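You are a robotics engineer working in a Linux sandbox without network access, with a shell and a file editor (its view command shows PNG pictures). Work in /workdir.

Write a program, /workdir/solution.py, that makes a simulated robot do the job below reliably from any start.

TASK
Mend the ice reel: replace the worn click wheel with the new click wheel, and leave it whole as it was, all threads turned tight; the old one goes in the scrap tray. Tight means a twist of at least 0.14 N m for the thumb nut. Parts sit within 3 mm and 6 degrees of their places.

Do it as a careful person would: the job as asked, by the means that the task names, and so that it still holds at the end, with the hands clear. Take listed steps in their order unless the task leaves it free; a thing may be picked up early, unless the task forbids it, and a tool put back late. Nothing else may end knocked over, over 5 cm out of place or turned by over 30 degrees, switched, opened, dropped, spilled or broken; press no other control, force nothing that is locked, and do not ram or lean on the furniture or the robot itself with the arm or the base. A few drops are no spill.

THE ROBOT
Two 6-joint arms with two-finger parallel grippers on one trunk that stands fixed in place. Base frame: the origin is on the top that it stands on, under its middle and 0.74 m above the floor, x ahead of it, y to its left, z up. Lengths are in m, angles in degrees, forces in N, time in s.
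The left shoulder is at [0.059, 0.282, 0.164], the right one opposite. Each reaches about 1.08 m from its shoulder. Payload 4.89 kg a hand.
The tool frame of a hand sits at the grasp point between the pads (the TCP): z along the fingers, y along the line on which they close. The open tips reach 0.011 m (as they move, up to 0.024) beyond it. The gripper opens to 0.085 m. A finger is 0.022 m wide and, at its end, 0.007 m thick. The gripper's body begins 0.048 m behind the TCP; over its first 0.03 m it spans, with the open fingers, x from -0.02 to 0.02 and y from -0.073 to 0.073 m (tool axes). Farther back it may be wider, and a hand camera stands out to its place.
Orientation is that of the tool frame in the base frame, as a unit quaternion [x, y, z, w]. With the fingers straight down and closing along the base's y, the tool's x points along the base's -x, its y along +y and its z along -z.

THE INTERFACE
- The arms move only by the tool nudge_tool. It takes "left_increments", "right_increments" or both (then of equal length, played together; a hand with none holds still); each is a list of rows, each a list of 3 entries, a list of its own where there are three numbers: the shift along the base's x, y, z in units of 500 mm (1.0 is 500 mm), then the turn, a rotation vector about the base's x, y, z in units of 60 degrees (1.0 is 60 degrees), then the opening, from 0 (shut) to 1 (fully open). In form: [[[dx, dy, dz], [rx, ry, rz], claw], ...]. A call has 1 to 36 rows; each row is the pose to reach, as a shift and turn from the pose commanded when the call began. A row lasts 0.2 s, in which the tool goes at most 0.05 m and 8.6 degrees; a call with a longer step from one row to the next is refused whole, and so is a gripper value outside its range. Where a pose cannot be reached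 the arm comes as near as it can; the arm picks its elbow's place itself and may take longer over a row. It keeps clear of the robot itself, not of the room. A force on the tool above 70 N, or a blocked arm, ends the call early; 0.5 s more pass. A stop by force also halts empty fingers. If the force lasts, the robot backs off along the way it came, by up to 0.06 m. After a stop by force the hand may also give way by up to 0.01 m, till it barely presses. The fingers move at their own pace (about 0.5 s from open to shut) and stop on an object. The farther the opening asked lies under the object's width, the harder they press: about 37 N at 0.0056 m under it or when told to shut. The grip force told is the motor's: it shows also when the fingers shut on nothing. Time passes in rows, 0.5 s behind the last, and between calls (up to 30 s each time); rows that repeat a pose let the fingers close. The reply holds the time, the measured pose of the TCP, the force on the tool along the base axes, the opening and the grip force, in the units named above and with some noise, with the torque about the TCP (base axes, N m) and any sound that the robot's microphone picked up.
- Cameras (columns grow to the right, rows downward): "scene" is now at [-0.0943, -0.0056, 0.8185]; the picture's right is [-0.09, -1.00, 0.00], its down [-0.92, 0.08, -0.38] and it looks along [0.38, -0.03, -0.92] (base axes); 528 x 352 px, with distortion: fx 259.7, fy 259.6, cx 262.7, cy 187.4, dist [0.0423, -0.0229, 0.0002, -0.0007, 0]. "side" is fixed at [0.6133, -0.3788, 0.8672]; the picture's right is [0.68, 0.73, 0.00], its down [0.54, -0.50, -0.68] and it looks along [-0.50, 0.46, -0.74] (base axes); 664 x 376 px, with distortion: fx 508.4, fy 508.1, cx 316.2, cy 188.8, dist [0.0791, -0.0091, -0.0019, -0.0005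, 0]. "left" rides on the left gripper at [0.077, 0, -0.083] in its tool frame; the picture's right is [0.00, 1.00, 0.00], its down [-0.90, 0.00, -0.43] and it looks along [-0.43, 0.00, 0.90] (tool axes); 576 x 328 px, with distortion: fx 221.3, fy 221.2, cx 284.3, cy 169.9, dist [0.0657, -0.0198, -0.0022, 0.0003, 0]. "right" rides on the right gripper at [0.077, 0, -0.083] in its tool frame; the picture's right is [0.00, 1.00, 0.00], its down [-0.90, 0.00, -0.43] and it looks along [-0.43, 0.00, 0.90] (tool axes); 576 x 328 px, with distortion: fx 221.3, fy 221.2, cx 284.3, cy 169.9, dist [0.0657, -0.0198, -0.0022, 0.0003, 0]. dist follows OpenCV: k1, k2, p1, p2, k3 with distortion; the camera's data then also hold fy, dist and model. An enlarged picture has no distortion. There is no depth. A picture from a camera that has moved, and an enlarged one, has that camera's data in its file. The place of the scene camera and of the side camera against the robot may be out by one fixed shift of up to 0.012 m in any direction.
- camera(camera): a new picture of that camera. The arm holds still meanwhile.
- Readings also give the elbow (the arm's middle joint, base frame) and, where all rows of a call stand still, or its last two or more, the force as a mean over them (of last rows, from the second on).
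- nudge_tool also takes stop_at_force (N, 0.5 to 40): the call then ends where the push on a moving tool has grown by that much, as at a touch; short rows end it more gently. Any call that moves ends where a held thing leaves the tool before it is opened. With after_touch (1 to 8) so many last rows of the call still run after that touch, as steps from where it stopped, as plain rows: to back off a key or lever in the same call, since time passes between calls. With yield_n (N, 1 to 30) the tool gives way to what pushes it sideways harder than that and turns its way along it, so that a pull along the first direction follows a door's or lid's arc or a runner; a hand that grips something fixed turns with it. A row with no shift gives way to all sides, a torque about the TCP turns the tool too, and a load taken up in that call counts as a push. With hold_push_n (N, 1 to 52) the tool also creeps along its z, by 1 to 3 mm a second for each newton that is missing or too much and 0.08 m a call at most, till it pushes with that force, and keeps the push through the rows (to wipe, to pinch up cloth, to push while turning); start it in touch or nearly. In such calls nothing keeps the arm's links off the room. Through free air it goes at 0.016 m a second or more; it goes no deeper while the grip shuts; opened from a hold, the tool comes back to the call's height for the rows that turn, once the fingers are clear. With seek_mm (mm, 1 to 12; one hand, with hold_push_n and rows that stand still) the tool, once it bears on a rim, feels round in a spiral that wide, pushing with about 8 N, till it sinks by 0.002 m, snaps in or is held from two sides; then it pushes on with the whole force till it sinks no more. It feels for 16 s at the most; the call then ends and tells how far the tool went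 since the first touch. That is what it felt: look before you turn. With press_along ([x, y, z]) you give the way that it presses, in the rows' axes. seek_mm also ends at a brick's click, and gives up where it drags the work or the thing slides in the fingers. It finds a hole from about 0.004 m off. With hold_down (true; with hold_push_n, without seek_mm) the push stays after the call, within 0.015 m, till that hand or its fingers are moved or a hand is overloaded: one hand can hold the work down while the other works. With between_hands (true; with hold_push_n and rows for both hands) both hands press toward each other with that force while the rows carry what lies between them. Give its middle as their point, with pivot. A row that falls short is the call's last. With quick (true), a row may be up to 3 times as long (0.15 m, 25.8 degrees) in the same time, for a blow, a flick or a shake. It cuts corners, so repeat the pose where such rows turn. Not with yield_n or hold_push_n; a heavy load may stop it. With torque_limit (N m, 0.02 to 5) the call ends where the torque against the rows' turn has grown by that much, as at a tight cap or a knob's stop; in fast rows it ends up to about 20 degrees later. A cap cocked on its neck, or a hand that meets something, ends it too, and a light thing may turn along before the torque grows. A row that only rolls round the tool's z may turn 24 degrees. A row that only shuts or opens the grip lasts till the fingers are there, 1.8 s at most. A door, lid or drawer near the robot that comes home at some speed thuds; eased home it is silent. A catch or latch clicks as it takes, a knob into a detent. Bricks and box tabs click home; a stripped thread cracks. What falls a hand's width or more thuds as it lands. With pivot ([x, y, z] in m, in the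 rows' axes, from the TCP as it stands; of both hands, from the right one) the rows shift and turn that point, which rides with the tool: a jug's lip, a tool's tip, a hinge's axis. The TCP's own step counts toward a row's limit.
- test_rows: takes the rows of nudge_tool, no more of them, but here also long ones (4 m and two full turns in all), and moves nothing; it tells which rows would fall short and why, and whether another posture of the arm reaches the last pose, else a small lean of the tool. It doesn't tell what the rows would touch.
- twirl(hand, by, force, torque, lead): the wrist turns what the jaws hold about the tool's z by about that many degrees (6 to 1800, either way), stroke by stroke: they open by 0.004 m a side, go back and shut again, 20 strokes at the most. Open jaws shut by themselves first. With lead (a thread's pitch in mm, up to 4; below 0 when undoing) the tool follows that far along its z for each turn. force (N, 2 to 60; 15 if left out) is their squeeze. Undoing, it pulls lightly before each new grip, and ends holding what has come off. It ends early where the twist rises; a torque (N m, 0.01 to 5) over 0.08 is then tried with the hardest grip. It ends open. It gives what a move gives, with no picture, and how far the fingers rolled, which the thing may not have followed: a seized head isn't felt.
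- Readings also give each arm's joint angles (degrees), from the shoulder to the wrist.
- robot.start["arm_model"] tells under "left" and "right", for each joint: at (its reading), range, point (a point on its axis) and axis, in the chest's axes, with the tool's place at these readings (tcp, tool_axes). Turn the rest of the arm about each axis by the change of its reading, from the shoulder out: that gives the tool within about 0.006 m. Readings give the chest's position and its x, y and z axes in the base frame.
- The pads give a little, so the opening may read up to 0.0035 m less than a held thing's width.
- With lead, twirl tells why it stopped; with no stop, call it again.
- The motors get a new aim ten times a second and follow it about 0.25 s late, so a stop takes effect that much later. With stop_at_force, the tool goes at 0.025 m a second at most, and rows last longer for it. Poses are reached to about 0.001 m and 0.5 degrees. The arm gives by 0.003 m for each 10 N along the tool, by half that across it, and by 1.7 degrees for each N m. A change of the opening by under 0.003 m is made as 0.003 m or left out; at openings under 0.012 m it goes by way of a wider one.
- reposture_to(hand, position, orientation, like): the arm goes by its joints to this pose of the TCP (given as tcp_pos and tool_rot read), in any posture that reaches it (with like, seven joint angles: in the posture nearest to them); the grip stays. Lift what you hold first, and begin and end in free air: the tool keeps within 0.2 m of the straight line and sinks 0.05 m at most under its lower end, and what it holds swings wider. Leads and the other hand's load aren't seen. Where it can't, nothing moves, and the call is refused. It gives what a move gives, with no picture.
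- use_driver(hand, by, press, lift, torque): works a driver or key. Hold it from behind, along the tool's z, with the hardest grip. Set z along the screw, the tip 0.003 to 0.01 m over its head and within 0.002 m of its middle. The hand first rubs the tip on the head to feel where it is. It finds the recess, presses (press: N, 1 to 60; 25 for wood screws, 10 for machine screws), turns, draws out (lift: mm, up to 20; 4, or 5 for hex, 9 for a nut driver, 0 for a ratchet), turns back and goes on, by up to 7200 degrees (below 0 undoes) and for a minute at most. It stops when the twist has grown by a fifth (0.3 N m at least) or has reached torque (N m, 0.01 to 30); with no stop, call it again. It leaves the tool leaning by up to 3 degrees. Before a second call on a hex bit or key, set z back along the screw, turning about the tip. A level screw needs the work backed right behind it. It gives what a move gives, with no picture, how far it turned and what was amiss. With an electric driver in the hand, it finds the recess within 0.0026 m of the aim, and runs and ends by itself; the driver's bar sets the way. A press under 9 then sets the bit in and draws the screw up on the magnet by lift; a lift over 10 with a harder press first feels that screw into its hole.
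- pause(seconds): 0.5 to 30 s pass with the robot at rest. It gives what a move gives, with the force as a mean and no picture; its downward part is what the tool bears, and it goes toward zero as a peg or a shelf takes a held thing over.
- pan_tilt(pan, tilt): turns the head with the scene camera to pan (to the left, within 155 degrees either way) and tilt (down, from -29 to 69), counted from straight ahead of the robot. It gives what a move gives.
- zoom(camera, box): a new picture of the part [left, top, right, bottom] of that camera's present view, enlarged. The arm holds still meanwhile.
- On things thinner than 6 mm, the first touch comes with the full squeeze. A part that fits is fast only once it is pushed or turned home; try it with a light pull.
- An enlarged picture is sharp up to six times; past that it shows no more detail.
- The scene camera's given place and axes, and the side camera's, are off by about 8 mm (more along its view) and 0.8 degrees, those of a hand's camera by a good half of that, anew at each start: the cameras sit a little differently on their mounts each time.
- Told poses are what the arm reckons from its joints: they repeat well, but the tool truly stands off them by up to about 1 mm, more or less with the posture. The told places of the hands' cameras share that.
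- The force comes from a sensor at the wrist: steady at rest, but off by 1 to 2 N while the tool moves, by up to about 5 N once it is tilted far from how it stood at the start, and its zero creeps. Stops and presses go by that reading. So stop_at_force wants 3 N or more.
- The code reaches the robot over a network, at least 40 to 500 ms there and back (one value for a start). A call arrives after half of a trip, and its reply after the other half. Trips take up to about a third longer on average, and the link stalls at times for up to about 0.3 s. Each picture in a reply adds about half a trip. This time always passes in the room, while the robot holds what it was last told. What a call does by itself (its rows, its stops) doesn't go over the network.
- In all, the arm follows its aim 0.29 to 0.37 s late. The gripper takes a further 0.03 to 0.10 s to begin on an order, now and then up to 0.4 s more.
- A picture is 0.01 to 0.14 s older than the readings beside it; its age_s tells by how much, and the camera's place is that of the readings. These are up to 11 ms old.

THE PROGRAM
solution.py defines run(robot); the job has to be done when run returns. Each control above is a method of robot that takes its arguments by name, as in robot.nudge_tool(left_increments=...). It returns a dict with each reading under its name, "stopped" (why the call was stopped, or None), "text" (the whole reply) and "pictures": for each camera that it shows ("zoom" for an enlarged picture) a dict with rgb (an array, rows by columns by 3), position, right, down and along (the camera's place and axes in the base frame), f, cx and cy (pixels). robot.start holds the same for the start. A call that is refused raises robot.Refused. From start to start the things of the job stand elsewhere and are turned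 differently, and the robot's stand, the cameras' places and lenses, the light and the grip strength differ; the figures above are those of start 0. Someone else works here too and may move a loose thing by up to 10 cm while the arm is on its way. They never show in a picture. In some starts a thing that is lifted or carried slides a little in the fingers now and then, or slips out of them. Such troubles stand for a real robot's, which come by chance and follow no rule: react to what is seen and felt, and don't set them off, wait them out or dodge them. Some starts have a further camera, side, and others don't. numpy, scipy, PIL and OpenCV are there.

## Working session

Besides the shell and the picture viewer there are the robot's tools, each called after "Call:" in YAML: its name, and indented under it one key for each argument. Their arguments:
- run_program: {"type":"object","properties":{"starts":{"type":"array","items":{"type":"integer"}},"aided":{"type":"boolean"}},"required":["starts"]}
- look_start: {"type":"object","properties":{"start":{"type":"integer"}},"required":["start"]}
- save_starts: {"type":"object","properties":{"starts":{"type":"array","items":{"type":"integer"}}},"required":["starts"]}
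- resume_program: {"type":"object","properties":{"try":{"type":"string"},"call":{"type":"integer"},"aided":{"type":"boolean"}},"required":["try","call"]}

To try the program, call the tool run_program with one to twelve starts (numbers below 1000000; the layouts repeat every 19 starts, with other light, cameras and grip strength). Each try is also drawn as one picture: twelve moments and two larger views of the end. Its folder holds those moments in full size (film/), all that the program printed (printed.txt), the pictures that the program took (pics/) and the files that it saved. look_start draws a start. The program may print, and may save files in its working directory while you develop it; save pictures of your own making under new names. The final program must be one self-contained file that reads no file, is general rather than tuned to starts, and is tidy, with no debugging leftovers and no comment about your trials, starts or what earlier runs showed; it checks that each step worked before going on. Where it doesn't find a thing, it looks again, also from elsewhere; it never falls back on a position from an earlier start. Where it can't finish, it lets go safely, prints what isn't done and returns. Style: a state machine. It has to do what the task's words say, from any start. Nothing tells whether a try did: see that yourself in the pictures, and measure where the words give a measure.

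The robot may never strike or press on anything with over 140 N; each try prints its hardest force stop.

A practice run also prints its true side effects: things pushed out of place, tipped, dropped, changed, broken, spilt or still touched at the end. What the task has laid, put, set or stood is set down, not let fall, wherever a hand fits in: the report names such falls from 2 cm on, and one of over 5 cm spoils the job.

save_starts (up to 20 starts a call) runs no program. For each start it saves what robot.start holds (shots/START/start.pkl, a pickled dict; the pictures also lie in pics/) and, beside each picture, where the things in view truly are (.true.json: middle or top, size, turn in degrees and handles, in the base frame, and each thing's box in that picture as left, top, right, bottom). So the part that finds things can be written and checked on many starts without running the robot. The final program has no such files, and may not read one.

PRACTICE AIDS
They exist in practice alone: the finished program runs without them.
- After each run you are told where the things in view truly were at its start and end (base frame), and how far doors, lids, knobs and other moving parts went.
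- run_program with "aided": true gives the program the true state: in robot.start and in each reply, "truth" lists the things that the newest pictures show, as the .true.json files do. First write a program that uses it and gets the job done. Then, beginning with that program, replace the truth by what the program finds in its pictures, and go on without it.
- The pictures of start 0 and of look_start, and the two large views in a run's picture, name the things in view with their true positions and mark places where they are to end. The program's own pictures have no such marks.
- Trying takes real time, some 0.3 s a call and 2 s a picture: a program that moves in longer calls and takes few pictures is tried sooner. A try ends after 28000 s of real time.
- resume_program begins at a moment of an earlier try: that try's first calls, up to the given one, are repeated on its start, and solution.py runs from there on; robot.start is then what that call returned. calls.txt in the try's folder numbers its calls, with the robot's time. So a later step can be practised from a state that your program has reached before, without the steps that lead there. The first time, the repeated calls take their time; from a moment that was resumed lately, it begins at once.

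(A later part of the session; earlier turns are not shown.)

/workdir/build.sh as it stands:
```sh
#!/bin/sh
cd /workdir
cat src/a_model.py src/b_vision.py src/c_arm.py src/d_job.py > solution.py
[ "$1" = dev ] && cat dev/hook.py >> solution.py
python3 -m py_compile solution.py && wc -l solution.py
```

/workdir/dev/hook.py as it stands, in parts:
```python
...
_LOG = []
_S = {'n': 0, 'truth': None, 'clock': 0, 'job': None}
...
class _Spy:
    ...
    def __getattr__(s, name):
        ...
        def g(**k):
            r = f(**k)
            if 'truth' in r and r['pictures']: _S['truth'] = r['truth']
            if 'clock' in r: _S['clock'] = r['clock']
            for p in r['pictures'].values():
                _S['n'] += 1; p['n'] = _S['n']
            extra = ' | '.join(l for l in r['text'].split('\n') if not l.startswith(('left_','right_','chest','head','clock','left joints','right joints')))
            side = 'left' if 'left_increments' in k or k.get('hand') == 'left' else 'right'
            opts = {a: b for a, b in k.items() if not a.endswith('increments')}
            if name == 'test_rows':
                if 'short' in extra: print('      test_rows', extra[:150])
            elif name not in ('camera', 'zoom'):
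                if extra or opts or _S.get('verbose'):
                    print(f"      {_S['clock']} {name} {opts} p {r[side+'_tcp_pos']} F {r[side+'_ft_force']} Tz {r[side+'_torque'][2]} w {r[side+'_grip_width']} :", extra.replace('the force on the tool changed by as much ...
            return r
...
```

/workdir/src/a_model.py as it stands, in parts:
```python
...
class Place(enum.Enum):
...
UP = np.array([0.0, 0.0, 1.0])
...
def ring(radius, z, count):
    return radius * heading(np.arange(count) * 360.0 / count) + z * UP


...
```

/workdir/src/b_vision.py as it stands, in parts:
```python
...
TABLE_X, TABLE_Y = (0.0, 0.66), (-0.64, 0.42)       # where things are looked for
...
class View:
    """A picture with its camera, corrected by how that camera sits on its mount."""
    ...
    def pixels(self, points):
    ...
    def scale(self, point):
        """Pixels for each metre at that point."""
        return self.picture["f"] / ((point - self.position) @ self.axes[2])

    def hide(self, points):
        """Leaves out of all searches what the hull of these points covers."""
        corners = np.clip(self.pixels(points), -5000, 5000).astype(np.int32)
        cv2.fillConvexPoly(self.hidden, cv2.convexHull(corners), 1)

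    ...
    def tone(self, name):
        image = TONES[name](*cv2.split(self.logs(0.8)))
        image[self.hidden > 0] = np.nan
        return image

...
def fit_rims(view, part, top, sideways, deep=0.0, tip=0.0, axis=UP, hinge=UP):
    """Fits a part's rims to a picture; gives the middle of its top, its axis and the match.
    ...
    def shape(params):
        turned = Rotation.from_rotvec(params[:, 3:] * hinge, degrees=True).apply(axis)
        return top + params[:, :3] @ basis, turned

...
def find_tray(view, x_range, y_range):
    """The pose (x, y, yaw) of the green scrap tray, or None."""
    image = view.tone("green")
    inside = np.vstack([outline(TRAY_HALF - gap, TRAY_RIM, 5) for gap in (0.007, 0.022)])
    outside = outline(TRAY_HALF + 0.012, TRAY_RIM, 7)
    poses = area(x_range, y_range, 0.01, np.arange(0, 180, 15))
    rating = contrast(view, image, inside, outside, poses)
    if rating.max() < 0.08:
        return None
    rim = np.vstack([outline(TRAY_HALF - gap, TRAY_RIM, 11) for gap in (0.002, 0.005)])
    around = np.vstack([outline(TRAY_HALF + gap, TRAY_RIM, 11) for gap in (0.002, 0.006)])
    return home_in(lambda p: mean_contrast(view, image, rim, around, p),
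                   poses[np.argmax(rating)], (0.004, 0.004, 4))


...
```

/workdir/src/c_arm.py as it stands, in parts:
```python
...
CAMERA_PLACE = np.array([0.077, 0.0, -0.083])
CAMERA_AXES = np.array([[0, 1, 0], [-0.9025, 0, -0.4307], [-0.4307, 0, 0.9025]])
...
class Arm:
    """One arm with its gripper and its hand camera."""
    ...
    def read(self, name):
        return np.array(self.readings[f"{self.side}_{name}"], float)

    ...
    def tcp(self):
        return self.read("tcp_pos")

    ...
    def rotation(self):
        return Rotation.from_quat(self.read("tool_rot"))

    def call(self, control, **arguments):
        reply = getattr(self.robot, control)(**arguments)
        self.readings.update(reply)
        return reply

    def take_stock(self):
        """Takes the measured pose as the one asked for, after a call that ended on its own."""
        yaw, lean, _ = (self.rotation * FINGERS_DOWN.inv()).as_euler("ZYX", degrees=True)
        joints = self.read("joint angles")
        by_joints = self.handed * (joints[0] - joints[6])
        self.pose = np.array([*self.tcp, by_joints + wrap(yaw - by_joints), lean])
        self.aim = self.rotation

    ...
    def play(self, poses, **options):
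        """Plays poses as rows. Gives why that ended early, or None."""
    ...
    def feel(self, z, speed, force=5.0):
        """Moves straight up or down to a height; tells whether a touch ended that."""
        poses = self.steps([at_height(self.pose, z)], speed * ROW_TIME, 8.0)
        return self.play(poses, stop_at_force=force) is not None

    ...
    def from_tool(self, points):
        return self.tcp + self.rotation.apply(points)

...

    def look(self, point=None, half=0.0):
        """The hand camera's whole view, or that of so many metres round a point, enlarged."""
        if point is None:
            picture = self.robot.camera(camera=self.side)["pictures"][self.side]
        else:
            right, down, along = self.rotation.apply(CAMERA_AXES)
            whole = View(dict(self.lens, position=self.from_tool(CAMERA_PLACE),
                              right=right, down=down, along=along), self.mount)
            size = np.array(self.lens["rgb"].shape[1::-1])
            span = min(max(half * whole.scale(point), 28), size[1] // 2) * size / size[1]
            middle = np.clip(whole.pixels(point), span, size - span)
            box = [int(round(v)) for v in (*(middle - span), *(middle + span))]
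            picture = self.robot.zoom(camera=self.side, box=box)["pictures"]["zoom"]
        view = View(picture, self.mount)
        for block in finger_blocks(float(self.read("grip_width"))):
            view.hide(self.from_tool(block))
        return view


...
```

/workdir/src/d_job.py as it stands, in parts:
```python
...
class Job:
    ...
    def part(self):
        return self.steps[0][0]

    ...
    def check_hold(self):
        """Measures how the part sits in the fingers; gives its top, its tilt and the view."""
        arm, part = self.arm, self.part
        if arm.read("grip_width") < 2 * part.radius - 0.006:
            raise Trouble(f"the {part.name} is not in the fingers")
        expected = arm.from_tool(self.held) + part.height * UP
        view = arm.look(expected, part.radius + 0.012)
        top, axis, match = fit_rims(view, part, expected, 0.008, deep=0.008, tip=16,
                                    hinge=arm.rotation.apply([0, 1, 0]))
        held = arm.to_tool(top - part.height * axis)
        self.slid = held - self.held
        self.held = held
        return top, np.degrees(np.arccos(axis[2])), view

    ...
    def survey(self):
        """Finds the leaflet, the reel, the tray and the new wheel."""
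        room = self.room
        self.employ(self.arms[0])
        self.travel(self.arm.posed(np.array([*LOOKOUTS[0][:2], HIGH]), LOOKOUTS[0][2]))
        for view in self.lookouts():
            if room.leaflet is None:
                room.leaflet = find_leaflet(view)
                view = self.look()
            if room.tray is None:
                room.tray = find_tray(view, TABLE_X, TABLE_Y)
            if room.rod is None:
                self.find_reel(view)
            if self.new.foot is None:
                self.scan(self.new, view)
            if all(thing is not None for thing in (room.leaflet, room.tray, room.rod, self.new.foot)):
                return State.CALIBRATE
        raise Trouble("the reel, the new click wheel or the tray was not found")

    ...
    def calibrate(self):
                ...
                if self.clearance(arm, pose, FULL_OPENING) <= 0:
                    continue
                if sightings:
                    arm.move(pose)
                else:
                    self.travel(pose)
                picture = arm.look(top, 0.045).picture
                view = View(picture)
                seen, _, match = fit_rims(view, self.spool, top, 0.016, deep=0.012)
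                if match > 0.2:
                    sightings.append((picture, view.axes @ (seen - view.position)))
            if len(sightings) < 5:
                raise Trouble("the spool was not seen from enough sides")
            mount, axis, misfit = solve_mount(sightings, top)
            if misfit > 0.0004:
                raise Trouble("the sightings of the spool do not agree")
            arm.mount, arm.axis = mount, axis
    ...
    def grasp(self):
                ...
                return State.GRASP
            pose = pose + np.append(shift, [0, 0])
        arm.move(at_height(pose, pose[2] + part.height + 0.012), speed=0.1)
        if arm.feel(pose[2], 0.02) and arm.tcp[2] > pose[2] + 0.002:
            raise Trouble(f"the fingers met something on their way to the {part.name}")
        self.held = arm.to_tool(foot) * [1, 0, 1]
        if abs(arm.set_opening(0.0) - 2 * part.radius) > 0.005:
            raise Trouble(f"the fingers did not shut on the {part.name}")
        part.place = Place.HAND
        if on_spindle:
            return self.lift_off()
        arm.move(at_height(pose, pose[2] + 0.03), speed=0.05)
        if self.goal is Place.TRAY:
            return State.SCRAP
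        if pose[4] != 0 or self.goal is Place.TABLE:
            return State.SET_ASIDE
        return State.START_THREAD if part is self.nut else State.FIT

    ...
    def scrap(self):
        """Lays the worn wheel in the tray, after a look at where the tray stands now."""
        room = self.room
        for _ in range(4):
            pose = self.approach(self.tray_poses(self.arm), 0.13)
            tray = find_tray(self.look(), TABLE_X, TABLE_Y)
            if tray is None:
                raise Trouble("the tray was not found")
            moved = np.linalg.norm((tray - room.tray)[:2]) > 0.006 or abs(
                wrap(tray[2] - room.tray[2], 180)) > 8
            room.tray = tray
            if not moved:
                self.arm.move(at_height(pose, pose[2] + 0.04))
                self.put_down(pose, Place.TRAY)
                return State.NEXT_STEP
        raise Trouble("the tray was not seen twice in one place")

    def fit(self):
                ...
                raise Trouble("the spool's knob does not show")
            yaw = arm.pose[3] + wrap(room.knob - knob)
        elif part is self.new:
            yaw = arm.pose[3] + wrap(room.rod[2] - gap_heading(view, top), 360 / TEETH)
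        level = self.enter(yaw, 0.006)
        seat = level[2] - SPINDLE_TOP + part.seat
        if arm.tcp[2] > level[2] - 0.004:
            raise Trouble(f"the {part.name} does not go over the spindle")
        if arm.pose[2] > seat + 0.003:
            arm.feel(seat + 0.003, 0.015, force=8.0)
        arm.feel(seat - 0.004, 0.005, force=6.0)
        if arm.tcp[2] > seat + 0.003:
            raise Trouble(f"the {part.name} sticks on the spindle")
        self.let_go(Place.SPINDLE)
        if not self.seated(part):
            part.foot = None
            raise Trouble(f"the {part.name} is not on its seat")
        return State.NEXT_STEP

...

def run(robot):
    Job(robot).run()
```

View /workdir/pics/m1.png

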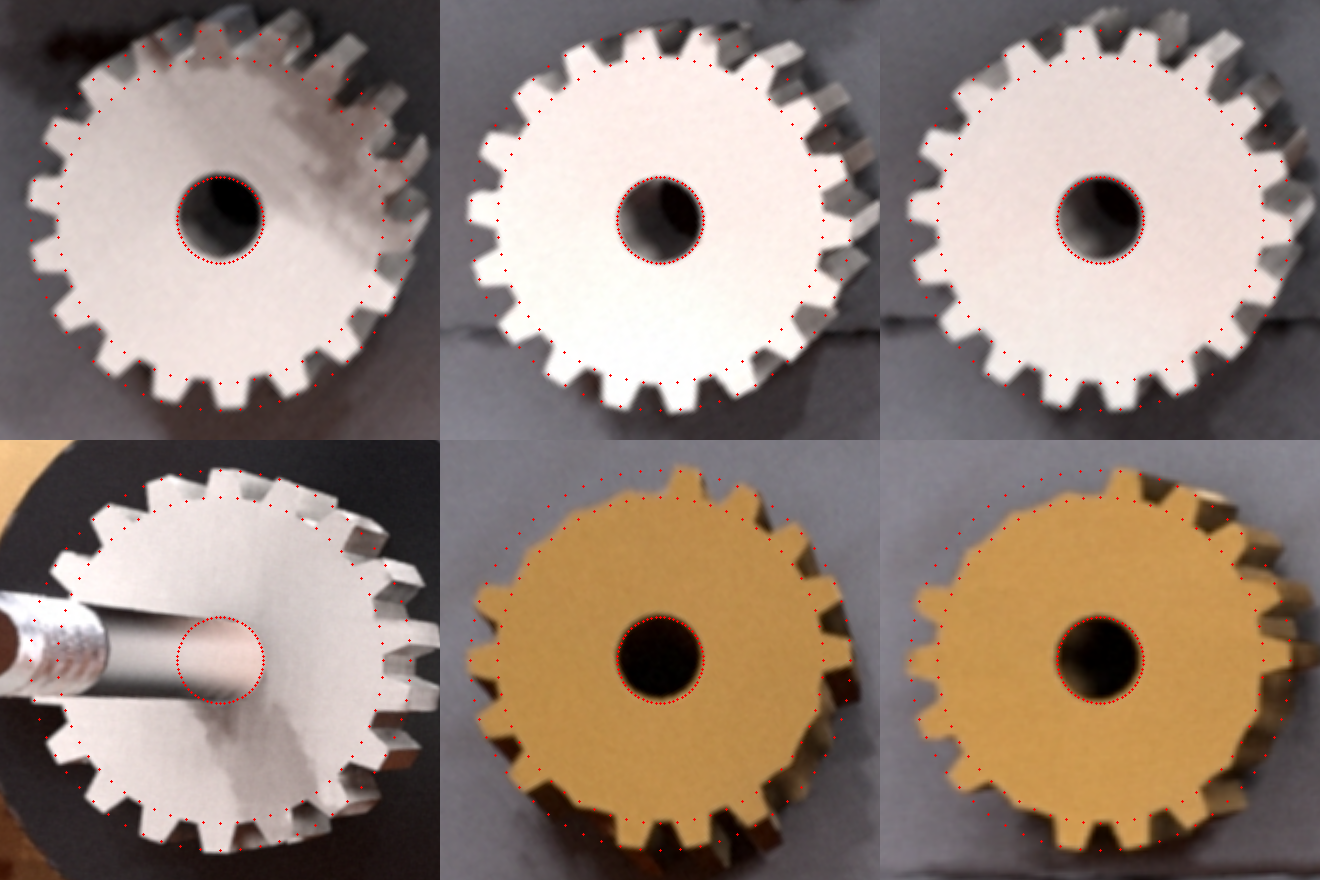

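```bash
cd /workdir && python3 - <<'E'
import re
p='src/c_arm.py'; s=open(p).read()
old=s[s.index('    def look(self, point=None, half=0.0):'):s.index('        view = View(picture, self.mount)\n        for block')]
new='''    def look(self, point=None, half=0.0):
        """The hand camera's whole view, or that of so many metres round a point, enlarged."""
        self.call("pause", seconds=0.5)
        right, down, along = self.rotation.apply(CAMERA_AXES)
        place = dict(position=self.from_tool(CAMERA_PLACE), right=right, down=down, along=along)
        if point is None:
            picture = self.robot.camera(camera=self.side)["pictures"][self.side]
        else:
            whole = View(self.lens | place, self.mount)
            size = np.array(self.lens["rgb"].shape[1::-1])
            span = min(max(half * whole.scale(point), 28), size[1] // 2) * size / size[1]
            middle = np.clip(whole.pixels(point), span, size - span)
            box = [int(round(v)) for v in (*(middle - span), *(middle + span))]
            picture = self.robot.zoom(camera=self.side, box=box)["pictures"]["zoom"]
        picture = picture | place
'''
s=s.replace(old,new); open(p,'w').write(s)
p='src/b_vision.py'; s=open(p).read()
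s=s.replace('''    image = view.tone("green")
    inside =''','''    image = view.tone("green")
    size = int(0.05 * view.picture["f"] / view.position[2]) | 1
    seen = np.nan_to_num(image, nan=np.nanmedian(image))
    image = cv2.morphologyEx(seen, cv2.MORPH_CLOSE, np.ones((size, size), np.uint8)) + 0 * image
    inside =''')
open(p,'w').write(s)
p='src/d_job.py'; s=open(p).read()
s=s.replace('0.016, deep=0.012)','0.018, deep=0.024)')
s=s.replace('''        part.place = Place.HAND
        if on_spindle:
''','''        part.place = Place.HAND
        top = foot + part.height * UP
        fit_rims(arm.look(top, part.radius + 0.012), part, top, 0.004)
        if on_spindle:
''')
s=s.replace('''        view = arm.look(expected, part.radius + 0.012)
''','''        view = arm.look(expected, part.radius + 0.012)
        fit_rims(view, part, expected, 0.006)
''')
s=s.replace('''        if arm.pose[2] > seat + 0.003:
            arm.feel(seat + 0.003, 0.015, force=8.0)
        arm.feel(seat - 0.004, 0.005, force=6.0)
''','''        if arm.pose[2] > seat + 0.003:
            arm.feel(seat + 0.003, 0.015, force=8.0)
        arm.feel(seat - 0.004, 0.005, force=6.0)
        if arm.tcp[2] > seat + 0.003:
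            arm.play([arm.pose] * 2, hold_push_n=10, seek_mm=2)
            arm.take_stock()
''')
s=s.replace('''            tray = find_tray(self.look(), TABLE_X, TABLE_Y)
''','''            view = self.look()
            view.hide(np.vstack([self.arm.from_tool(self.held) + ring(0.021, z, 12) for z in (0, 0.01)]))
            tray = find_tray(view, TABLE_X, TABLE_Y)
''')
open(p,'w').write(s)
p='dev/hook.py'; s=open(p).read()
s=s.replace('''            for p in r['pictures'].values():
                _S['n'] += 1; p['n'] = _S['n']
''','''            if 'left_tcp_pos' in r:
                _S['prev'] = _S.get('last'); _S['last'] = {k_: v for k_, v in r.items() if k_.startswith(('left_', 'right_'))}
            for p in r['pictures'].values():
                _S['n'] += 1; p['n'] = _S['n']
                _LOG.append(dict(fn='pic', n=p['n'], side=k.get('camera'), told={a: p[a] for a in ('position', 'right', 'down', 'along')}, last=_S['last'], prev=_S['prev'], truth=_S['truth'], state=_S.get('state')))
''')
s=s.replace("elif name not in ('camera', 'zoom'):","elif name not in ('camera', 'zoom', 'pause'):")
s=s.replace('''def run(robot):''','''_ml = Arm.look
def _look(self, *a, **k):
    v = _ml(self, *a, **k); _LOG.append(dict(fn='view', n=v.picture['n'], pos=v.position, axes=v.axes, mount=self.mount.copy(), hidden=np.packbits(v.hidden))); return v
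Arm.look = _look
def run(robot):''')
open(p,'w').write(s)
E
./build.sh dev; python3 --version
```

```text
1448 solution.py
Python 3.13.15
```

Call:
run_program:
  starts: [0,1,5,7,9,11]
  aided: true

```text
start 0: the program ran to its end; ended at 865 s after 295 calls; force stops 0; side effects: none; picture: runs/011_start0/film.png
truly, at the start (base frame, m): new click wheel middle [0.239, 0.038, 0.005], turned -116.0 degrees; reel spool middle [0.18, 0.07, 0.069], turned -90.0 degrees; drag collar middle [0.18, 0.07, 0.079], turned -90.0 degrees; thumb nut middle [0.18, 0.07, 0.093], turned -90.0 degrees; scrap tray top [0.25, -0.154, 0.004], turned -38.0 degrees; reel leaflet middle [0.504, -0.002, 0.133], turned -91.0 degrees
truly, at the end (base frame, m): new click wheel middle [0.18, 0.07, 0.047], turned 152.0 degrees; reel spool middle [0.18, 0.07, 0.069], turned -91.0 degrees; drag collar middle [0.18, 0.07, 0.079], turned -74.0 degrees; thumb nut middle [0.18, 0.07, 0.093], turned 68.0 degrees; worn click wheel middle [0.247, -0.156, 0.009], turned -172.0 degrees; scrap tray top [0.25, -0.154, 0.004], turned -38.0 degrees; reel leaflet middle [0.504, -0.002, 0.133], turned -91.0 degrees
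mb nut mid [0.1798 0.0729 0.1177] tilt 0.0 m 0.27 true ([0.18, 0.07, 0.12], 64.0, 0)
    fit_rims #56 thumb nut mid [0.1801 0.0702 0.1206] tilt 0.0 m 0.38 true ([0.18, 0.07, 0.12], 64.0, 0)
    hold mm [-0.1  0.  26.8] -> [-0.3  0.2 24. ] w 0.0262
      679.8 nudge_tool {'stop_at_force': 6.0} p [0.1803, 0.0698, 0.1165] F [-1.8, 1.3, 0.3] Tz 0.01 w 0.0262 : stopped in row 7 (left hand): touch
      684.7 nudge_tool {'hold_push_n': 5, 'torque_limit': 0.12} p [0.1802, 0.0701, 0.116] F [-1.2, 2.1, 3.6] Tz 0.05 w 0.0262 : 
      689.6 nudge_tool {'hold_push_n': 5, 'torque_limit': 0.12} p [0.1804, 0.07, 0.1155] F [-1.3, 1.5, 3.6] Tz 0.03 w 0.0262 : 
      691.6 nudge_tool {'stop_at_force': 5.0} p [0.1804, 0.07, 0.1155] F [-0.4, 0.6, 0.2] Tz -0.01 w 0.0262 : stopped in row 6 (left hand): touch
== 693.6 tighten thumb nut [left] real 720
      698.5 nudge_tool {} p [0.1803, 0.0702, 0.1181] F [-0.1, 0.4, 0.2] Tz 0.02 w 0.0416 : 
      751.7 twirl {'hand': 'left', 'by': 720, 'lead': 1.0, 'force': 25, 'torque': 0.17} p [0.1801, 0.0699, 0.1149] F [0.1, 0.4, 0.0] Tz 0.0 w 0.0409 : fingers rolled: 720.0 | strokes: 6
      753.0 nudge_tool {} p [0.1804, 0.0701, 0.116] F [0.4, 0.0, -0.2] Tz 0.0 w 0.0409 : 
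      805.2 twirl {'hand': 'left', 'by': 720, 'lead': 1.0, 'force': 25, 'torque': 0.17} p [0.1806, 0.07, 0.1142] F [0.1, 0.5, 0.5] Tz 0.01 w 0.0409 : fingers rolled: 720.0 | strokes: 6
      806.5 nudge_tool {} p [0.1797, 0.0699, 0.1144] F [0.0, 0.4, 0.5] Tz 0.0 w 0.0409 : 
      844.0 twirl {'hand': 'left', 'by': 720, 'lead': 1.0, 'force': 25, 'torque': 0.17} p [0.1805, 0.0704, 0.1129] F [-0.4, 0.9, 0.9] Tz 0.0 w 0.0409 : fingers rolled: 404.0 | strokes: 5 | stopped: the twist at the wrist rose to the torque asked for
      846.6 nudge_tool {} p [0.1801, 0.0701, 0.113] F [-0.6, 0.8, 0.7] Tz 0.02 w 0.0409 : 
      848.5 nudge_tool {} p [0.1801, 0.0701, 0.113] F [-0.5, 0.7, 0.6] Tz 0.02 w 0.0409 : 
      850.6 nudge_tool {} p [0.1801, 0.0702, 0.1131] F [-0.5, 1.2, 1.1] Tz 0.01 w 0.028 : 
      852.4 nudge_tool {} p [0.1801, 0.0702, 0.1131] F [-0.4, 0.5, 0.8] Tz 0.24 w 0.028 : 
      854.5 nudge_tool {} p [0.1801, 0.0702, 0.1131] F [-0.1, 0.6, 0.5] Tz 0.0 w 0.0416 : 
      855.9 nudge_tool {} p [0.1798, 0.0701, 0.1501] F [0.4, 0.9, 0.4] Tz -0.02 w 0.0416 : 
    fit_rims #57 thumb nut mid [0.1802 0.0702 0.093 ] tilt 0.0 m 0.47 true ([0.18, 0.07, 0.093], 68.0, 0)
The thumb nut is tight: 0.22 N m.
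== 857.2 inspect  [left] real 892
The reel is mended.
end real 898 pictures 57

start 1: the program ran to its end; ended at 821 s after 353 calls; force stops 0; side effects: reel click worn is still touched; picture: runs/011_start1/film.png
truly, at the start (base frame, m): new click wheel middle [0.354, -0.392, 0.005], turned -69.0 degrees; reel spool middle [0.23, -0.08, 0.069], turned -90.0 degrees; drag collar middle [0.23, -0.08, 0.079], turned -90.0 degrees; thumb nut middle [0.23, -0.08, 0.093], turned -90.0 degrees; scrap tray top [0.241, -0.23, 0.004], turned 37.0 degrees; reel leaflet middle [0.551, -0.191, 0.133], turned -89.0 degrees; lake window left casement middle [0.819, -0.131, 0.648], turned to 0.0 degrees (shut 0.0, open 60.0)
truly, at the end (base frame, m): new click wheel middle [0.354, -0.392, 0.005], turned -69.0 degrees; reel spool middle [0.345, 0.12, 0.017], turned -60.0 degrees; drag collar middle [0.346, 0.014, 0.005], turned -30.0 degrees; thumb nut middle [0.346, -0.076, 0.008], turned -96.0 degrees; worn click wheel middle [0.232, -0.238, 0.036], turned 142.0 degrees; scrap tray top [0.241, -0.23, 0.004], turned 37.0 degrees; scrap tray middle [0.241, -0.23, 0.012], turned 37.0 degrees; reel leaflet middle [0.551, -0.191, 0.133], turned -89.0 degrees
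truly, parts that move: lake window left casement turns from 0 (shut) to 60 (open) degrees: 0 at the start, 0 to 0 on the way, 0 at the end; tackle window right casement turns from 0 (shut) to 60 (open) degrees: 0 at the start, 0 to 0 on the way, 0 at the end
 tilt 0.0 m 0.27 true ([0.36, -0.165, 0.005], -165.0, 0)
      760.9 nudge_tool {'stop_at_force': 5.0} p [0.3603, -0.1636, 0.0239] F [-0.3, -0.3, 0.4] Tz 0.02 w 0.0536 : 
    fit_rims #59 worn click wheel mid [ 0.361  -0.1641  0.005 ] tilt 0.0 m 0.24 true ([0.361, -0.164, 0.005], -165.0, 0)
== 766.2 scrap worn click wheel [left] real 828
    approach left [  0.2313  -0.2354   0.0279 -83.5      0.    ] of 58 merit 0.0047
    find_tray #60 [ 0.2415 -0.2305 37.5   ] true ([0.241, -0.23, 0.004], 37.0, None)
      776.6 nudge_tool {'stop_at_force': 5.0} p [0.2313, -0.2349, 0.0545] F [-0.3, 0.1, 1.1] Tz 0.01 w 0.0381 : stopped in row 5 (left hand): touch
scrap: something is in the way of the worn click wheel
== 776.6 recover worn click wheel [left] real 844
== 779.7 set_aside worn click wheel [left] real 848
    approach left [  0.3596  -0.1644   0.0239 -60.       0.    ] of 24 merit 0.0381
      785.3 nudge_tool {'stop_at_force': 5.0} p [0.3596, -0.1647, 0.0275] F [-0.2, -0.4, 0.4] Tz 0.0 w 0.0381 : 
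      787.7 nudge_tool {'stop_at_force': 5.0} p [0.3597, -0.1646, 0.024] F [0.2, -0.2, 0.8] Tz 0.01 w 0.0381 : stopped in row 8 (left hand): touch
    fit_rims #61 worn click wheel mid [ 0.3601 -0.1649  0.005 ] tilt 0.0 m 0.24 true ([0.36, -0.165, 0.005], 180.0, 0)
== 792.5 grasp worn click wheel [left] real 864
    approach left [  0.3601  -0.1649   0.0243 -45.       0.    ] of 105 merit 0.0179
    fit_rims #62 worn click wheel mid [ 0.36   -0.1649  0.005 ] tilt 0.0 m 0.23 true ([0.36, -0.165, 0.005], 180.0, 0)
      805.2 nudge_tool {'stop_at_force': 5.0} p [0.3596, -0.1649, 0.0244] F [-0.1, -0.3, -0.2] Tz 0.0 w 0.0536 : 
    fit_rims #63 worn click wheel mid [ 0.3601 -0.1653  0.005 ] tilt 0.0 m 0.21 true ([0.36, -0.165, 0.005], 180.0, 0)
== 810.4 scrap worn click wheel [left] real 885
    approach left [  0.2319  -0.2376   0.0284 -82.5      0.    ] of 59 merit 0.0052
    find_tray #64 [ 0.241  -0.2285 37.    ] true ([0.241, -0.23, 0.004], 37.0, None)
      821.4 nudge_tool {'stop_at_force': 5.0} p [0.232, -0.2382, 0.0549] F [-0.1, -0.3, 0.8] Tz 0.01 w 0.0367 : stopped in row 6 (left hand): touch
scrap: something is in the way of the worn click wheel
== 821.4 give_up worn click wheel [left] real 905
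Not done: the worn click wheel is not on the tray.
Not done: the new click wheel is not on the spindle.
Not done: the spool is not on the spindle.
Not done: the drag collar is not on the spindle.
Not done: the thumb nut is not on the spindle.
end real 905 pictures 64

start 5: the program ran to its end; ended at 953 s after 354 calls; force stops 0; side effects: none; picture: runs/011_start5/film.png
truly, at the start (base frame, m): new click wheel middle [0.345, -0.246, 0.005], turned 142.0 degrees; reel spool middle [0.28, -0.13, 0.069], turned -90.0 degrees; drag collar middle [0.28, -0.13, 0.079], turned -90.0 degrees; thumb nut middle [0.28, -0.13, 0.093], turned -90.0 degrees; scrap tray top [0.27, -0.47, 0.004], turned -90.0 degrees; reel leaflet middle [0.507, -0.087, 0.133], turned -90.0 degrees; scrap tray middle [0.27, -0.47, 0.012], turned -90.0 degrees
truly, at the end (base frame, m): new click wheel middle [0.28, -0.13, 0.047], turned 93.0 degrees; reel spool middle [0.28, -0.13, 0.069], turned -90.0 degrees; drag collar middle [0.28, -0.13, 0.079], turned 175.0 degrees; thumb nut middle [0.28, -0.13, 0.093], turned 65.0 degrees; worn click wheel middle [0.272, -0.457, 0.009], turned -89.0 degrees; scrap tray top [0.27, -0.47, 0.004], turned -90.0 degrees; reel leaflet middle [0.507, -0.087, 0.133], turned -90.0 degrees
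 Tz -0.02 w 0.0267 : stopped in row 7 (left hand): touch
      770.2 nudge_tool {'hold_push_n': 8, 'seek_mm': 4} p [0.2798, -0.1296, 0.1196] F [0.0, -0.1, 1.9] Tz 0.0 w 0.0267 : the left tool went since the first touch: [0.0, 0.0001, 0.0] | stopped in row 2 (left hand): it sank and bears again, or is held from two sides; the commanded pose is now the measured one
      775.0 nudge_tool {'hold_push_n': 5, 'torque_limit': 0.12} p [0.2797, -0.1298, 0.1191] F [-0.8, 1.2, 3.9] Tz 0.04 w 0.0267 : 
      779.8 nudge_tool {'hold_push_n': 5, 'torque_limit': 0.12} p [0.2798, -0.1299, 0.1187] F [-0.5, 1.2, 4.1] Tz 0.02 w 0.0267 : 
      781.8 nudge_tool {'stop_at_force': 5.0} p [0.2797, -0.1299, 0.1187] F [-0.3, 1.6, 0.4] Tz -0.01 w 0.0264 : stopped in row 7 (left hand): touch
== 783.9 tighten thumb nut [left] real 823
      788.7 nudge_tool {} p [0.2796, -0.13, 0.1183] F [-0.1, 0.5, 1.0] Tz -0.02 w 0.0415 : 
      840.5 twirl {'hand': 'left', 'by': 720, 'lead': 1.0, 'force': 25, 'torque': 0.17} p [0.2799, -0.1299, 0.1157] F [-0.3, 0.3, 1.3] Tz -0.01 w 0.0409 : fingers rolled: 720.0 | strokes: 6
      841.7 nudge_tool {} p [0.2797, -0.1299, 0.1166] F [-0.5, 0.3, 1.2] Tz -0.01 w 0.0409 : 
      894.4 twirl {'hand': 'left', 'by': 720, 'lead': 1.0, 'force': 25, 'torque': 0.17} p [0.2797, -0.1297, 0.1131] F [-0.4, -0.2, 1.0] Tz -0.02 w 0.0409 : fingers rolled: 720.0 | strokes: 6
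      895.6 nudge_tool {} p [0.2798, -0.13, 0.1141] F [-0.7, 0.1, 0.9] Tz -0.02 w 0.0409 : 
      932.9 twirl {'hand': 'left', 'by': 720, 'lead': 1.0, 'force': 25, 'torque': 0.17} p [0.2799, -0.1298, 0.1126] F [-0.1, -0.6, 1.5] Tz 0.0 w 0.0409 : fingers rolled: 404.0 | strokes: 5 | stopped: the twist at the wrist rose to the torque asked for
      935.6 nudge_tool {} p [0.28, -0.1298, 0.1131] F [-0.1, -0.2, 1.6] Tz -0.01 w 0.0409 : 
      937.5 nudge_tool {} p [0.28, -0.1298, 0.113] F [-0.2, 0.3, 1.7] Tz -0.01 w 0.0409 : 
      939.5 nudge_tool {} p [0.28, -0.1299, 0.1132] F [0.1, -0.3, 2.4] Tz -0.01 w 0.0275 : 
      941.3 nudge_tool {} p [0.28, -0.1298, 0.1132] F [-0.3, 0.0, 2.1] Tz 0.2 w 0.0275 : 
      943.3 nudge_tool {} p [0.28, -0.1298, 0.1131] F [-0.2, 0.2, 1.7] Tz 0.0 w 0.0423 : 
      944.7 nudge_tool {} p [0.28, -0.1298, 0.15] F [-0.1, 0.1, 0.8] Tz -0.02 w 0.0423 : 
    fit_rims #72 thumb nut mid [ 0.2799 -0.1297  0.093 ] tilt 0.0 m 0.39 true ([0.28, -0.13, 0.093], 65.0, 0)
The thumb nut is tight: 0.21 N m.
== 945.9 inspect  [left] real 993
The reel is mended.
end real 999 pictures 72

start 7: the program ran to its end; ended at 924 s after 299 calls; force stops 0; side effects: none; picture: runs/011_start7/film.png
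truly, at the start (base frame, m): new click wheel middle [0.399, -0.232, 0.005], turned 96.0 degrees; reel spool middle [0.28, 0.02, 0.069], turned -90.0 degrees; drag collar middle [0.28, 0.02, 0.079], turned -90.0 degrees; thumb nut middle [0.28, 0.02, 0.093], turned -90.0 degrees; worn click wheel middle [0.28, 0.02, 0.047], turned -90.0 degrees; scrap tray top [0.27, -0.32, 0.004], turned -90.0 degrees; reel leaflet middle [0.492, 0.059, 0.133], turned -94.0 degrees; tackle window right casement middle [0.869, -0.469, 0.648], turned to 0.0 degrees (shut 0.0, open 60.0)
truly, at the end (base frame, m): new click wheel middle [0.28, 0.02, 0.047], turned -87.0 degrees; reel spool middle [0.28, 0.02, 0.069], turned -107.0 degrees; drag collar middle [0.28, 0.02, 0.079], turned -90.0 degrees; thumb nut middle [0.28, 0.02, 0.093], turned 54.0 degrees; worn click wheel middle [0.269, -0.321, 0.009], turned -45.0 degrees; scrap tray top [0.27, -0.32, 0.004], turned -90.0 degrees; reel leaflet middle [0.492, 0.059, 0.133], turned -94.0 degrees
truly, parts that move: tackle window right casement turns from 0 (shut) to 60 (open) degrees: 0 at the start, 0 to 0 on the way, 0 at the end
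d): touch
      730.2 nudge_tool {'hold_push_n': 5, 'torque_limit': 0.12} p [0.2801, 0.0199, 0.1187] F [-1.0, -0.6, 3.0] Tz 0.03 w 0.0275 : 
      735.2 nudge_tool {'hold_push_n': 5, 'torque_limit': 0.12} p [0.2798, 0.0202, 0.1182] F [-2.8, 2.0, 4.1] Tz 0.01 w 0.0275 : 
      737.2 nudge_tool {'stop_at_force': 5.0} p [0.2799, 0.0202, 0.1182] F [-0.8, 0.8, -0.3] Tz 0.0 w 0.0275 : stopped in row 6 (left hand): touch
== 739.5 tighten thumb nut [left] real 749
      744.5 nudge_tool {} p [0.2803, 0.02, 0.1178] F [-0.1, -0.3, 1.0] Tz 0.02 w 0.0425 : 
      799.3 twirl {'hand': 'left', 'by': 720, 'lead': 1.0, 'force': 25, 'torque': 0.17} p [0.28, 0.02, 0.1151] F [-0.3, -0.4, -0.1] Tz 0.0 w 0.0408 : fingers rolled: 720.0 | strokes: 6
      800.7 nudge_tool {} p [0.2801, 0.0201, 0.116] F [-0.2, -0.5, -0.2] Tz 0.0 w 0.0408 : 
      853.7 twirl {'hand': 'left', 'by': 720, 'lead': 1.0, 'force': 25, 'torque': 0.17} p [0.2804, 0.0201, 0.1127] F [0.2, -0.6, 0.4] Tz 0.01 w 0.0408 : fingers rolled: 720.0 | strokes: 6
      855.1 nudge_tool {} p [0.2793, 0.0203, 0.1147] F [0.1, -0.1, 0.5] Tz -0.01 w 0.0408 : 
      894.0 twirl {'hand': 'left', 'by': 720, 'lead': 1.0, 'force': 25, 'torque': 0.17} p [0.2803, 0.0201, 0.1132] F [-0.5, -0.5, 0.3] Tz -0.01 w 0.0405 : fingers rolled: 401.0 | strokes: 5 | stopped: the twist at the wrist rose to the torque asked for
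      896.5 nudge_tool {} p [0.28, 0.0203, 0.113] F [-0.5, -0.1, 0.0] Tz 0.0 w 0.0405 : 
      898.5 nudge_tool {} p [0.28, 0.0203, 0.113] F [-0.8, 0.1, 0.1] Tz 0.01 w 0.0405 : 
      900.7 nudge_tool {} p [0.2801, 0.0201, 0.1132] F [-0.4, -0.9, 0.4] Tz 0.01 w 0.0272 : 
      902.6 nudge_tool {} p [0.2801, 0.0201, 0.1131] F [-0.7, -0.3, 0.5] Tz 0.2 w 0.0272 : 
      904.6 nudge_tool {} p [0.2801, 0.0201, 0.1131] F [-0.9, -0.1, 0.5] Tz 0.21 w 0.0272 : 
      906.6 nudge_tool {} p [0.2801, 0.0201, 0.1131] F [-0.8, 0.1, 0.6] Tz 0.21 w 0.0272 : 
      908.6 nudge_tool {} p [0.2801, 0.0201, 0.1131] F [-0.9, -0.5, 0.5] Tz 0.21 w 0.0272 : 
      910.6 nudge_tool {} p [0.2801, 0.0201, 0.1131] F [-0.7, -0.4, -0.1] Tz 0.22 w 0.0272 : 
      912.8 nudge_tool {} p [0.28, 0.0201, 0.1131] F [-0.6, -0.2, 0.1] Tz -0.01 w 0.0422 : 
      914.4 nudge_tool {} p [0.2798, 0.0201, 0.15] F [-0.4, -0.7, -0.3] Tz 0.0 w 0.0422 : 
    fit_rims #53 thumb nut mid [0.2799 0.0202 0.093 ] tilt 0.0 m 0.45 true ([0.28, 0.02, 0.093], 54.0, 0)
The thumb nut is tight: 0.21 N m.
== 915.7 inspect  [left] real 939
The reel is mended.
end real 944 pictures 53

start 9: the program ran to its end; ended at 969 s after 329 calls; force stops 0; side effects: none; picture: runs/011_start9/film.png
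truly, at the start (base frame, m): new click wheel middle [0.171, -0.341, 0.005], turned 155.0 degrees; reel spool middle [0.23, -0.08, 0.069], turned -90.0 degrees; drag collar middle [0.23, -0.08, 0.079], turned -90.0 degrees; thumb nut middle [0.23, -0.08, 0.093], turned -90.0 degrees; scrap tray top [0.322, -0.327, 0.004], turned -74.0 degrees; reel leaflet middle [0.488, 0.025, 0.133], turned -103.0 degrees; scrap tray middle [0.322, -0.327, 0.012], turned -74.0 degrees
truly, at the end (base frame, m): reel spool middle [0.23, -0.08, 0.069], turned -90.0 degrees; drag collar middle [0.23, -0.08, 0.079], turned -89.0 degrees; thumb nut middle [0.23, -0.08, 0.093], turned 59.0 degrees; worn click wheel middle [0.321, -0.328, 0.009], turned -15.0 degrees; scrap tray top [0.322, -0.327, 0.004], turned -74.0 degrees; reel leaflet middle [0.488, 0.025, 0.133], turned -103.0 degrees; lake window right casement middle [0.82, 0.281, 0.648], turned to 0.0 degrees (shut 0.0, open 60.0)
truly, parts that move: lake window left casement turns from 0 (shut) to 60 (open) degrees: 0 at the start, 0 to 0 on the way, 0 at the end; lake window right casement turns from 0 (shut) to 60 (open) degrees: 0 at the start, 0 to 0 on the way, 0 at the end
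que': 0.17} p [0.2301, -0.08, 0.1131] F [0.5, 0.8, 0.1] Tz -0.01 w 0.0408 : fingers rolled: 720.0 | strokes: 6
      882.4 nudge_tool {} p [0.2299, -0.0798, 0.1142] F [0.3, 0.8, 0.4] Tz -0.01 w 0.0408 : 
      921.0 twirl {'hand': 'left', 'by': 720, 'lead': 1.0, 'force': 25, 'torque': 0.17} p [0.2302, -0.08, 0.1123] F [0.2, 1.2, 0.2] Tz -0.01 w 0.0405 : fingers rolled: 403.0 | strokes: 5 | stopped: the twist at the wrist rose to the torque asked for
      923.8 nudge_tool {} p [0.2301, -0.0802, 0.1126] F [0.1, 0.5, 0.8] Tz 0.0 w 0.0405 : 
      925.7 nudge_tool {} p [0.2301, -0.0802, 0.1126] F [0.0, 0.2, 0.6] Tz 0.0 w 0.0405 : 
      927.9 nudge_tool {} p [0.2301, -0.0801, 0.1127] F [0.3, 1.4, 0.9] Tz 0.0 w 0.028 : 
      929.8 nudge_tool {} p [0.2301, -0.0801, 0.1127] F [0.2, -0.1, 0.1] Tz 0.13 w 0.028 : 
      931.8 nudge_tool {} p [0.2301, -0.0801, 0.1127] F [0.3, -0.1, 0.7] Tz 0.08 w 0.028 : 
      933.7 nudge_tool {} p [0.2302, -0.08, 0.1126] F [-0.2, 0.3, 0.7] Tz 0.19 w 0.028 : 
      935.6 nudge_tool {} p [0.2302, -0.0799, 0.1126] F [-0.2, 1.1, 0.4] Tz 0.19 w 0.0275 : 
      937.5 nudge_tool {} p [0.2301, -0.0799, 0.1126] F [-0.5, 0.6, 0.3] Tz 0.19 w 0.0275 : 
      939.5 nudge_tool {} p [0.2302, -0.08, 0.1126] F [-0.4, 0.9, 0.2] Tz 0.1 w 0.0275 : 
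      941.4 nudge_tool {} p [0.2302, -0.0799, 0.1126] F [0.1, 0.7, 0.6] Tz 0.15 w 0.0275 : 
      943.4 nudge_tool {} p [0.2301, -0.0799, 0.1126] F [0.5, 0.5, 0.9] Tz 0.13 w 0.0275 : 
      945.3 nudge_tool {} p [0.2301, -0.0799, 0.1126] F [-0.2, 1.4, 0.5] Tz 0.06 w 0.0275 : 
      947.2 nudge_tool {} p [0.2301, -0.08, 0.1126] F [0.1, 0.4, 0.3] Tz 0.08 w 0.0272 : 
      949.1 nudge_tool {} p [0.2301, -0.08, 0.1126] F [-0.1, 0.7, 0.2] Tz 0.0 w 0.0272 : 
      951.1 nudge_tool {} p [0.2301, -0.08, 0.1126] F [0.3, 0.9, 0.7] Tz -0.01 w 0.0272 : 
      953.0 nudge_tool {} p [0.23, -0.08, 0.1126] F [-0.4, 0.8, 0.6] Tz 0.05 w 0.0267 : 
      954.9 nudge_tool {} p [0.2301, -0.08, 0.1126] F [0.1, 0.5, 0.8] Tz 0.19 w 0.0267 : 
      956.9 nudge_tool {} p [0.23, -0.08, 0.1126] F [-0.4, 0.6, 0.7] Tz 0.23 w 0.0267 : 
      959.0 nudge_tool {} p [0.23, -0.08, 0.1125] F [-0.5, 0.6, 0.5] Tz 0.01 w 0.0415 : 
      960.6 nudge_tool {} p [0.2298, -0.0798, 0.1502] F [-0.5, 0.2, 0.0] Tz -0.01 w 0.0415 : 
    fit_rims #54 thumb nut mid [ 0.2299 -0.08    0.093 ] tilt 0.0 m 0.41 true ([0.23, -0.08, 0.093], 59.0, 0)
The thumb nut is tight: 0.23 N m.
== 961.8 inspect  [left] real 1023
The reel is mended.
end real 1028 pictures 54

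start 11: the program ran to its end; ended at 1091 s after 420 calls; force stops 0; side effects: none; picture: runs/011_start11/film.png
truly, at the start (base frame, m): new click wheel middle [0.276, 0.046, 0.005], turned 38.0 degrees; reel spool middle [0.33, -0.03, 0.069], turned -90.0 degrees; drag collar middle [0.33, -0.03, 0.079], turned -90.0 degrees; thumb nut middle [0.33, -0.03, 0.093], turned -90.0 degrees; scrap tray top [0.32, -0.37, 0.004], turned -90.0 degrees; reel leaflet middle [0.582, 0.006, 0.133], turned -100.0 degrees; scrap tray middle [0.32, -0.37, 0.012], turned -90.0 degrees
truly, at the end (base frame, m): new click wheel middle [0.33, -0.03, 0.047], turned -22.0 degrees; reel spool middle [0.33, -0.03, 0.069], turned -92.0 degrees; drag collar middle [0.33, -0.03, 0.079], turned -84.0 degrees; thumb nut middle [0.33, -0.03, 0.093], turned 114.0 degrees; worn click wheel middle [0.319, -0.355, 0.009], turned -104.0 degrees; scrap tray top [0.32, -0.37, 0.004], turned -90.0 degrees; reel leaflet middle [0.582, 0.006, 0.133], turned -100.0 degrees
4.6] Tz 0.0 w 0.027 : 
      904.9 nudge_tool {'stop_at_force': 5.0} p [0.3268, -0.0296, 0.1167] F [-5.8, -0.8, 0.9] Tz -0.01 w 0.027 : stopped in row 6 (left hand): touch
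== 907.4 tighten thumb nut [left] real 959
      912.4 nudge_tool {} p [0.3326, -0.0317, 0.1173] F [-0.1, -0.5, 0.1] Tz -0.04 w 0.0414 : 
      965.2 twirl {'hand': 'left', 'by': 720, 'lead': 1.0, 'force': 25, 'torque': 0.17} p [0.3306, -0.0306, 0.1156] F [-0.4, -0.4, 0.3] Tz -0.02 w 0.0407 : fingers rolled: 720.0 | strokes: 6
      966.6 nudge_tool {} p [0.3303, -0.0304, 0.1156] F [-0.3, -0.7, 0.3] Tz -0.02 w 0.0407 : 
      1019.6 twirl {'hand': 'left', 'by': 720, 'lead': 1.0, 'force': 25, 'torque': 0.17} p [0.3306, -0.0306, 0.1128] F [-0.7, -0.5, 0.1] Tz -0.05 w 0.0407 : fingers rolled: 720.0 | strokes: 6
      1020.9 nudge_tool {} p [0.3302, -0.0304, 0.1146] F [-0.4, -0.6, 0.4] Tz -0.04 w 0.0407 : 
      1058.3 twirl {'hand': 'left', 'by': 720, 'lead': 1.0, 'force': 25, 'torque': 0.17} p [0.3303, -0.0307, 0.1131] F [-0.3, -0.2, 0.4] Tz -0.03 w 0.0403 : fingers rolled: 403.0 | strokes: 5 | stopped: the twist at the wrist rose to the torque asked for
      1060.9 nudge_tool {} p [0.3303, -0.0307, 0.1129] F [-0.3, -0.2, 0.0] Tz -0.02 w 0.0403 : 
      1062.8 nudge_tool {} p [0.3303, -0.0307, 0.1129] F [-0.3, -0.1, -0.1] Tz -0.03 w 0.0403 : 
      1065.0 nudge_tool {} p [0.3303, -0.0306, 0.113] F [-0.5, 0.8, 0.6] Tz -0.05 w 0.0277 : 
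      1066.9 nudge_tool {} p [0.3303, -0.0306, 0.113] F [-0.1, -0.2, 0.4] Tz 0.07 w 0.0277 : 
      1068.8 nudge_tool {} p [0.3303, -0.0306, 0.113] F [-0.4, -0.6, 0.8] Tz 0.06 w 0.0274 : 
      1070.8 nudge_tool {} p [0.3303, -0.0306, 0.113] F [-0.2, -0.9, 0.3] Tz -0.05 w 0.0274 : 
      1072.8 nudge_tool {} p [0.3303, -0.0306, 0.113] F [-0.6, -0.8, 0.4] Tz 0.05 w 0.027 : 
      1074.7 nudge_tool {} p [0.3304, -0.0306, 0.113] F [-0.2, -0.1, 0.5] Tz 0.14 w 0.027 : 
      1076.7 nudge_tool {} p [0.3303, -0.0305, 0.1129] F [-0.7, -0.3, 0.3] Tz 0.17 w 0.027 : 
      1078.6 nudge_tool {} p [0.3303, -0.0305, 0.1129] F [-0.5, -0.1, 0.4] Tz 0.2 w 0.027 : 
      1080.8 nudge_tool {} p [0.3304, -0.0306, 0.1129] F [-0.2, -0.7, 0.2] Tz -0.03 w 0.0414 : 
      1082.3 nudge_tool {} p [0.3303, -0.0306, 0.15] F [-0.1, -0.3, -0.3] Tz -0.05 w 0.0414 : 
    fit_rims #92 thumb nut mid [ 0.3301 -0.0306  0.093 ] tilt 0.0 m 0.49 true ([0.33, -0.03, 0.093], 114.0, 0)
The thumb nut is tight: 0.23 N m.
== 1083.6 inspect  [left] real 1135
The reel is mended.
end real 1140 pictures 92
```

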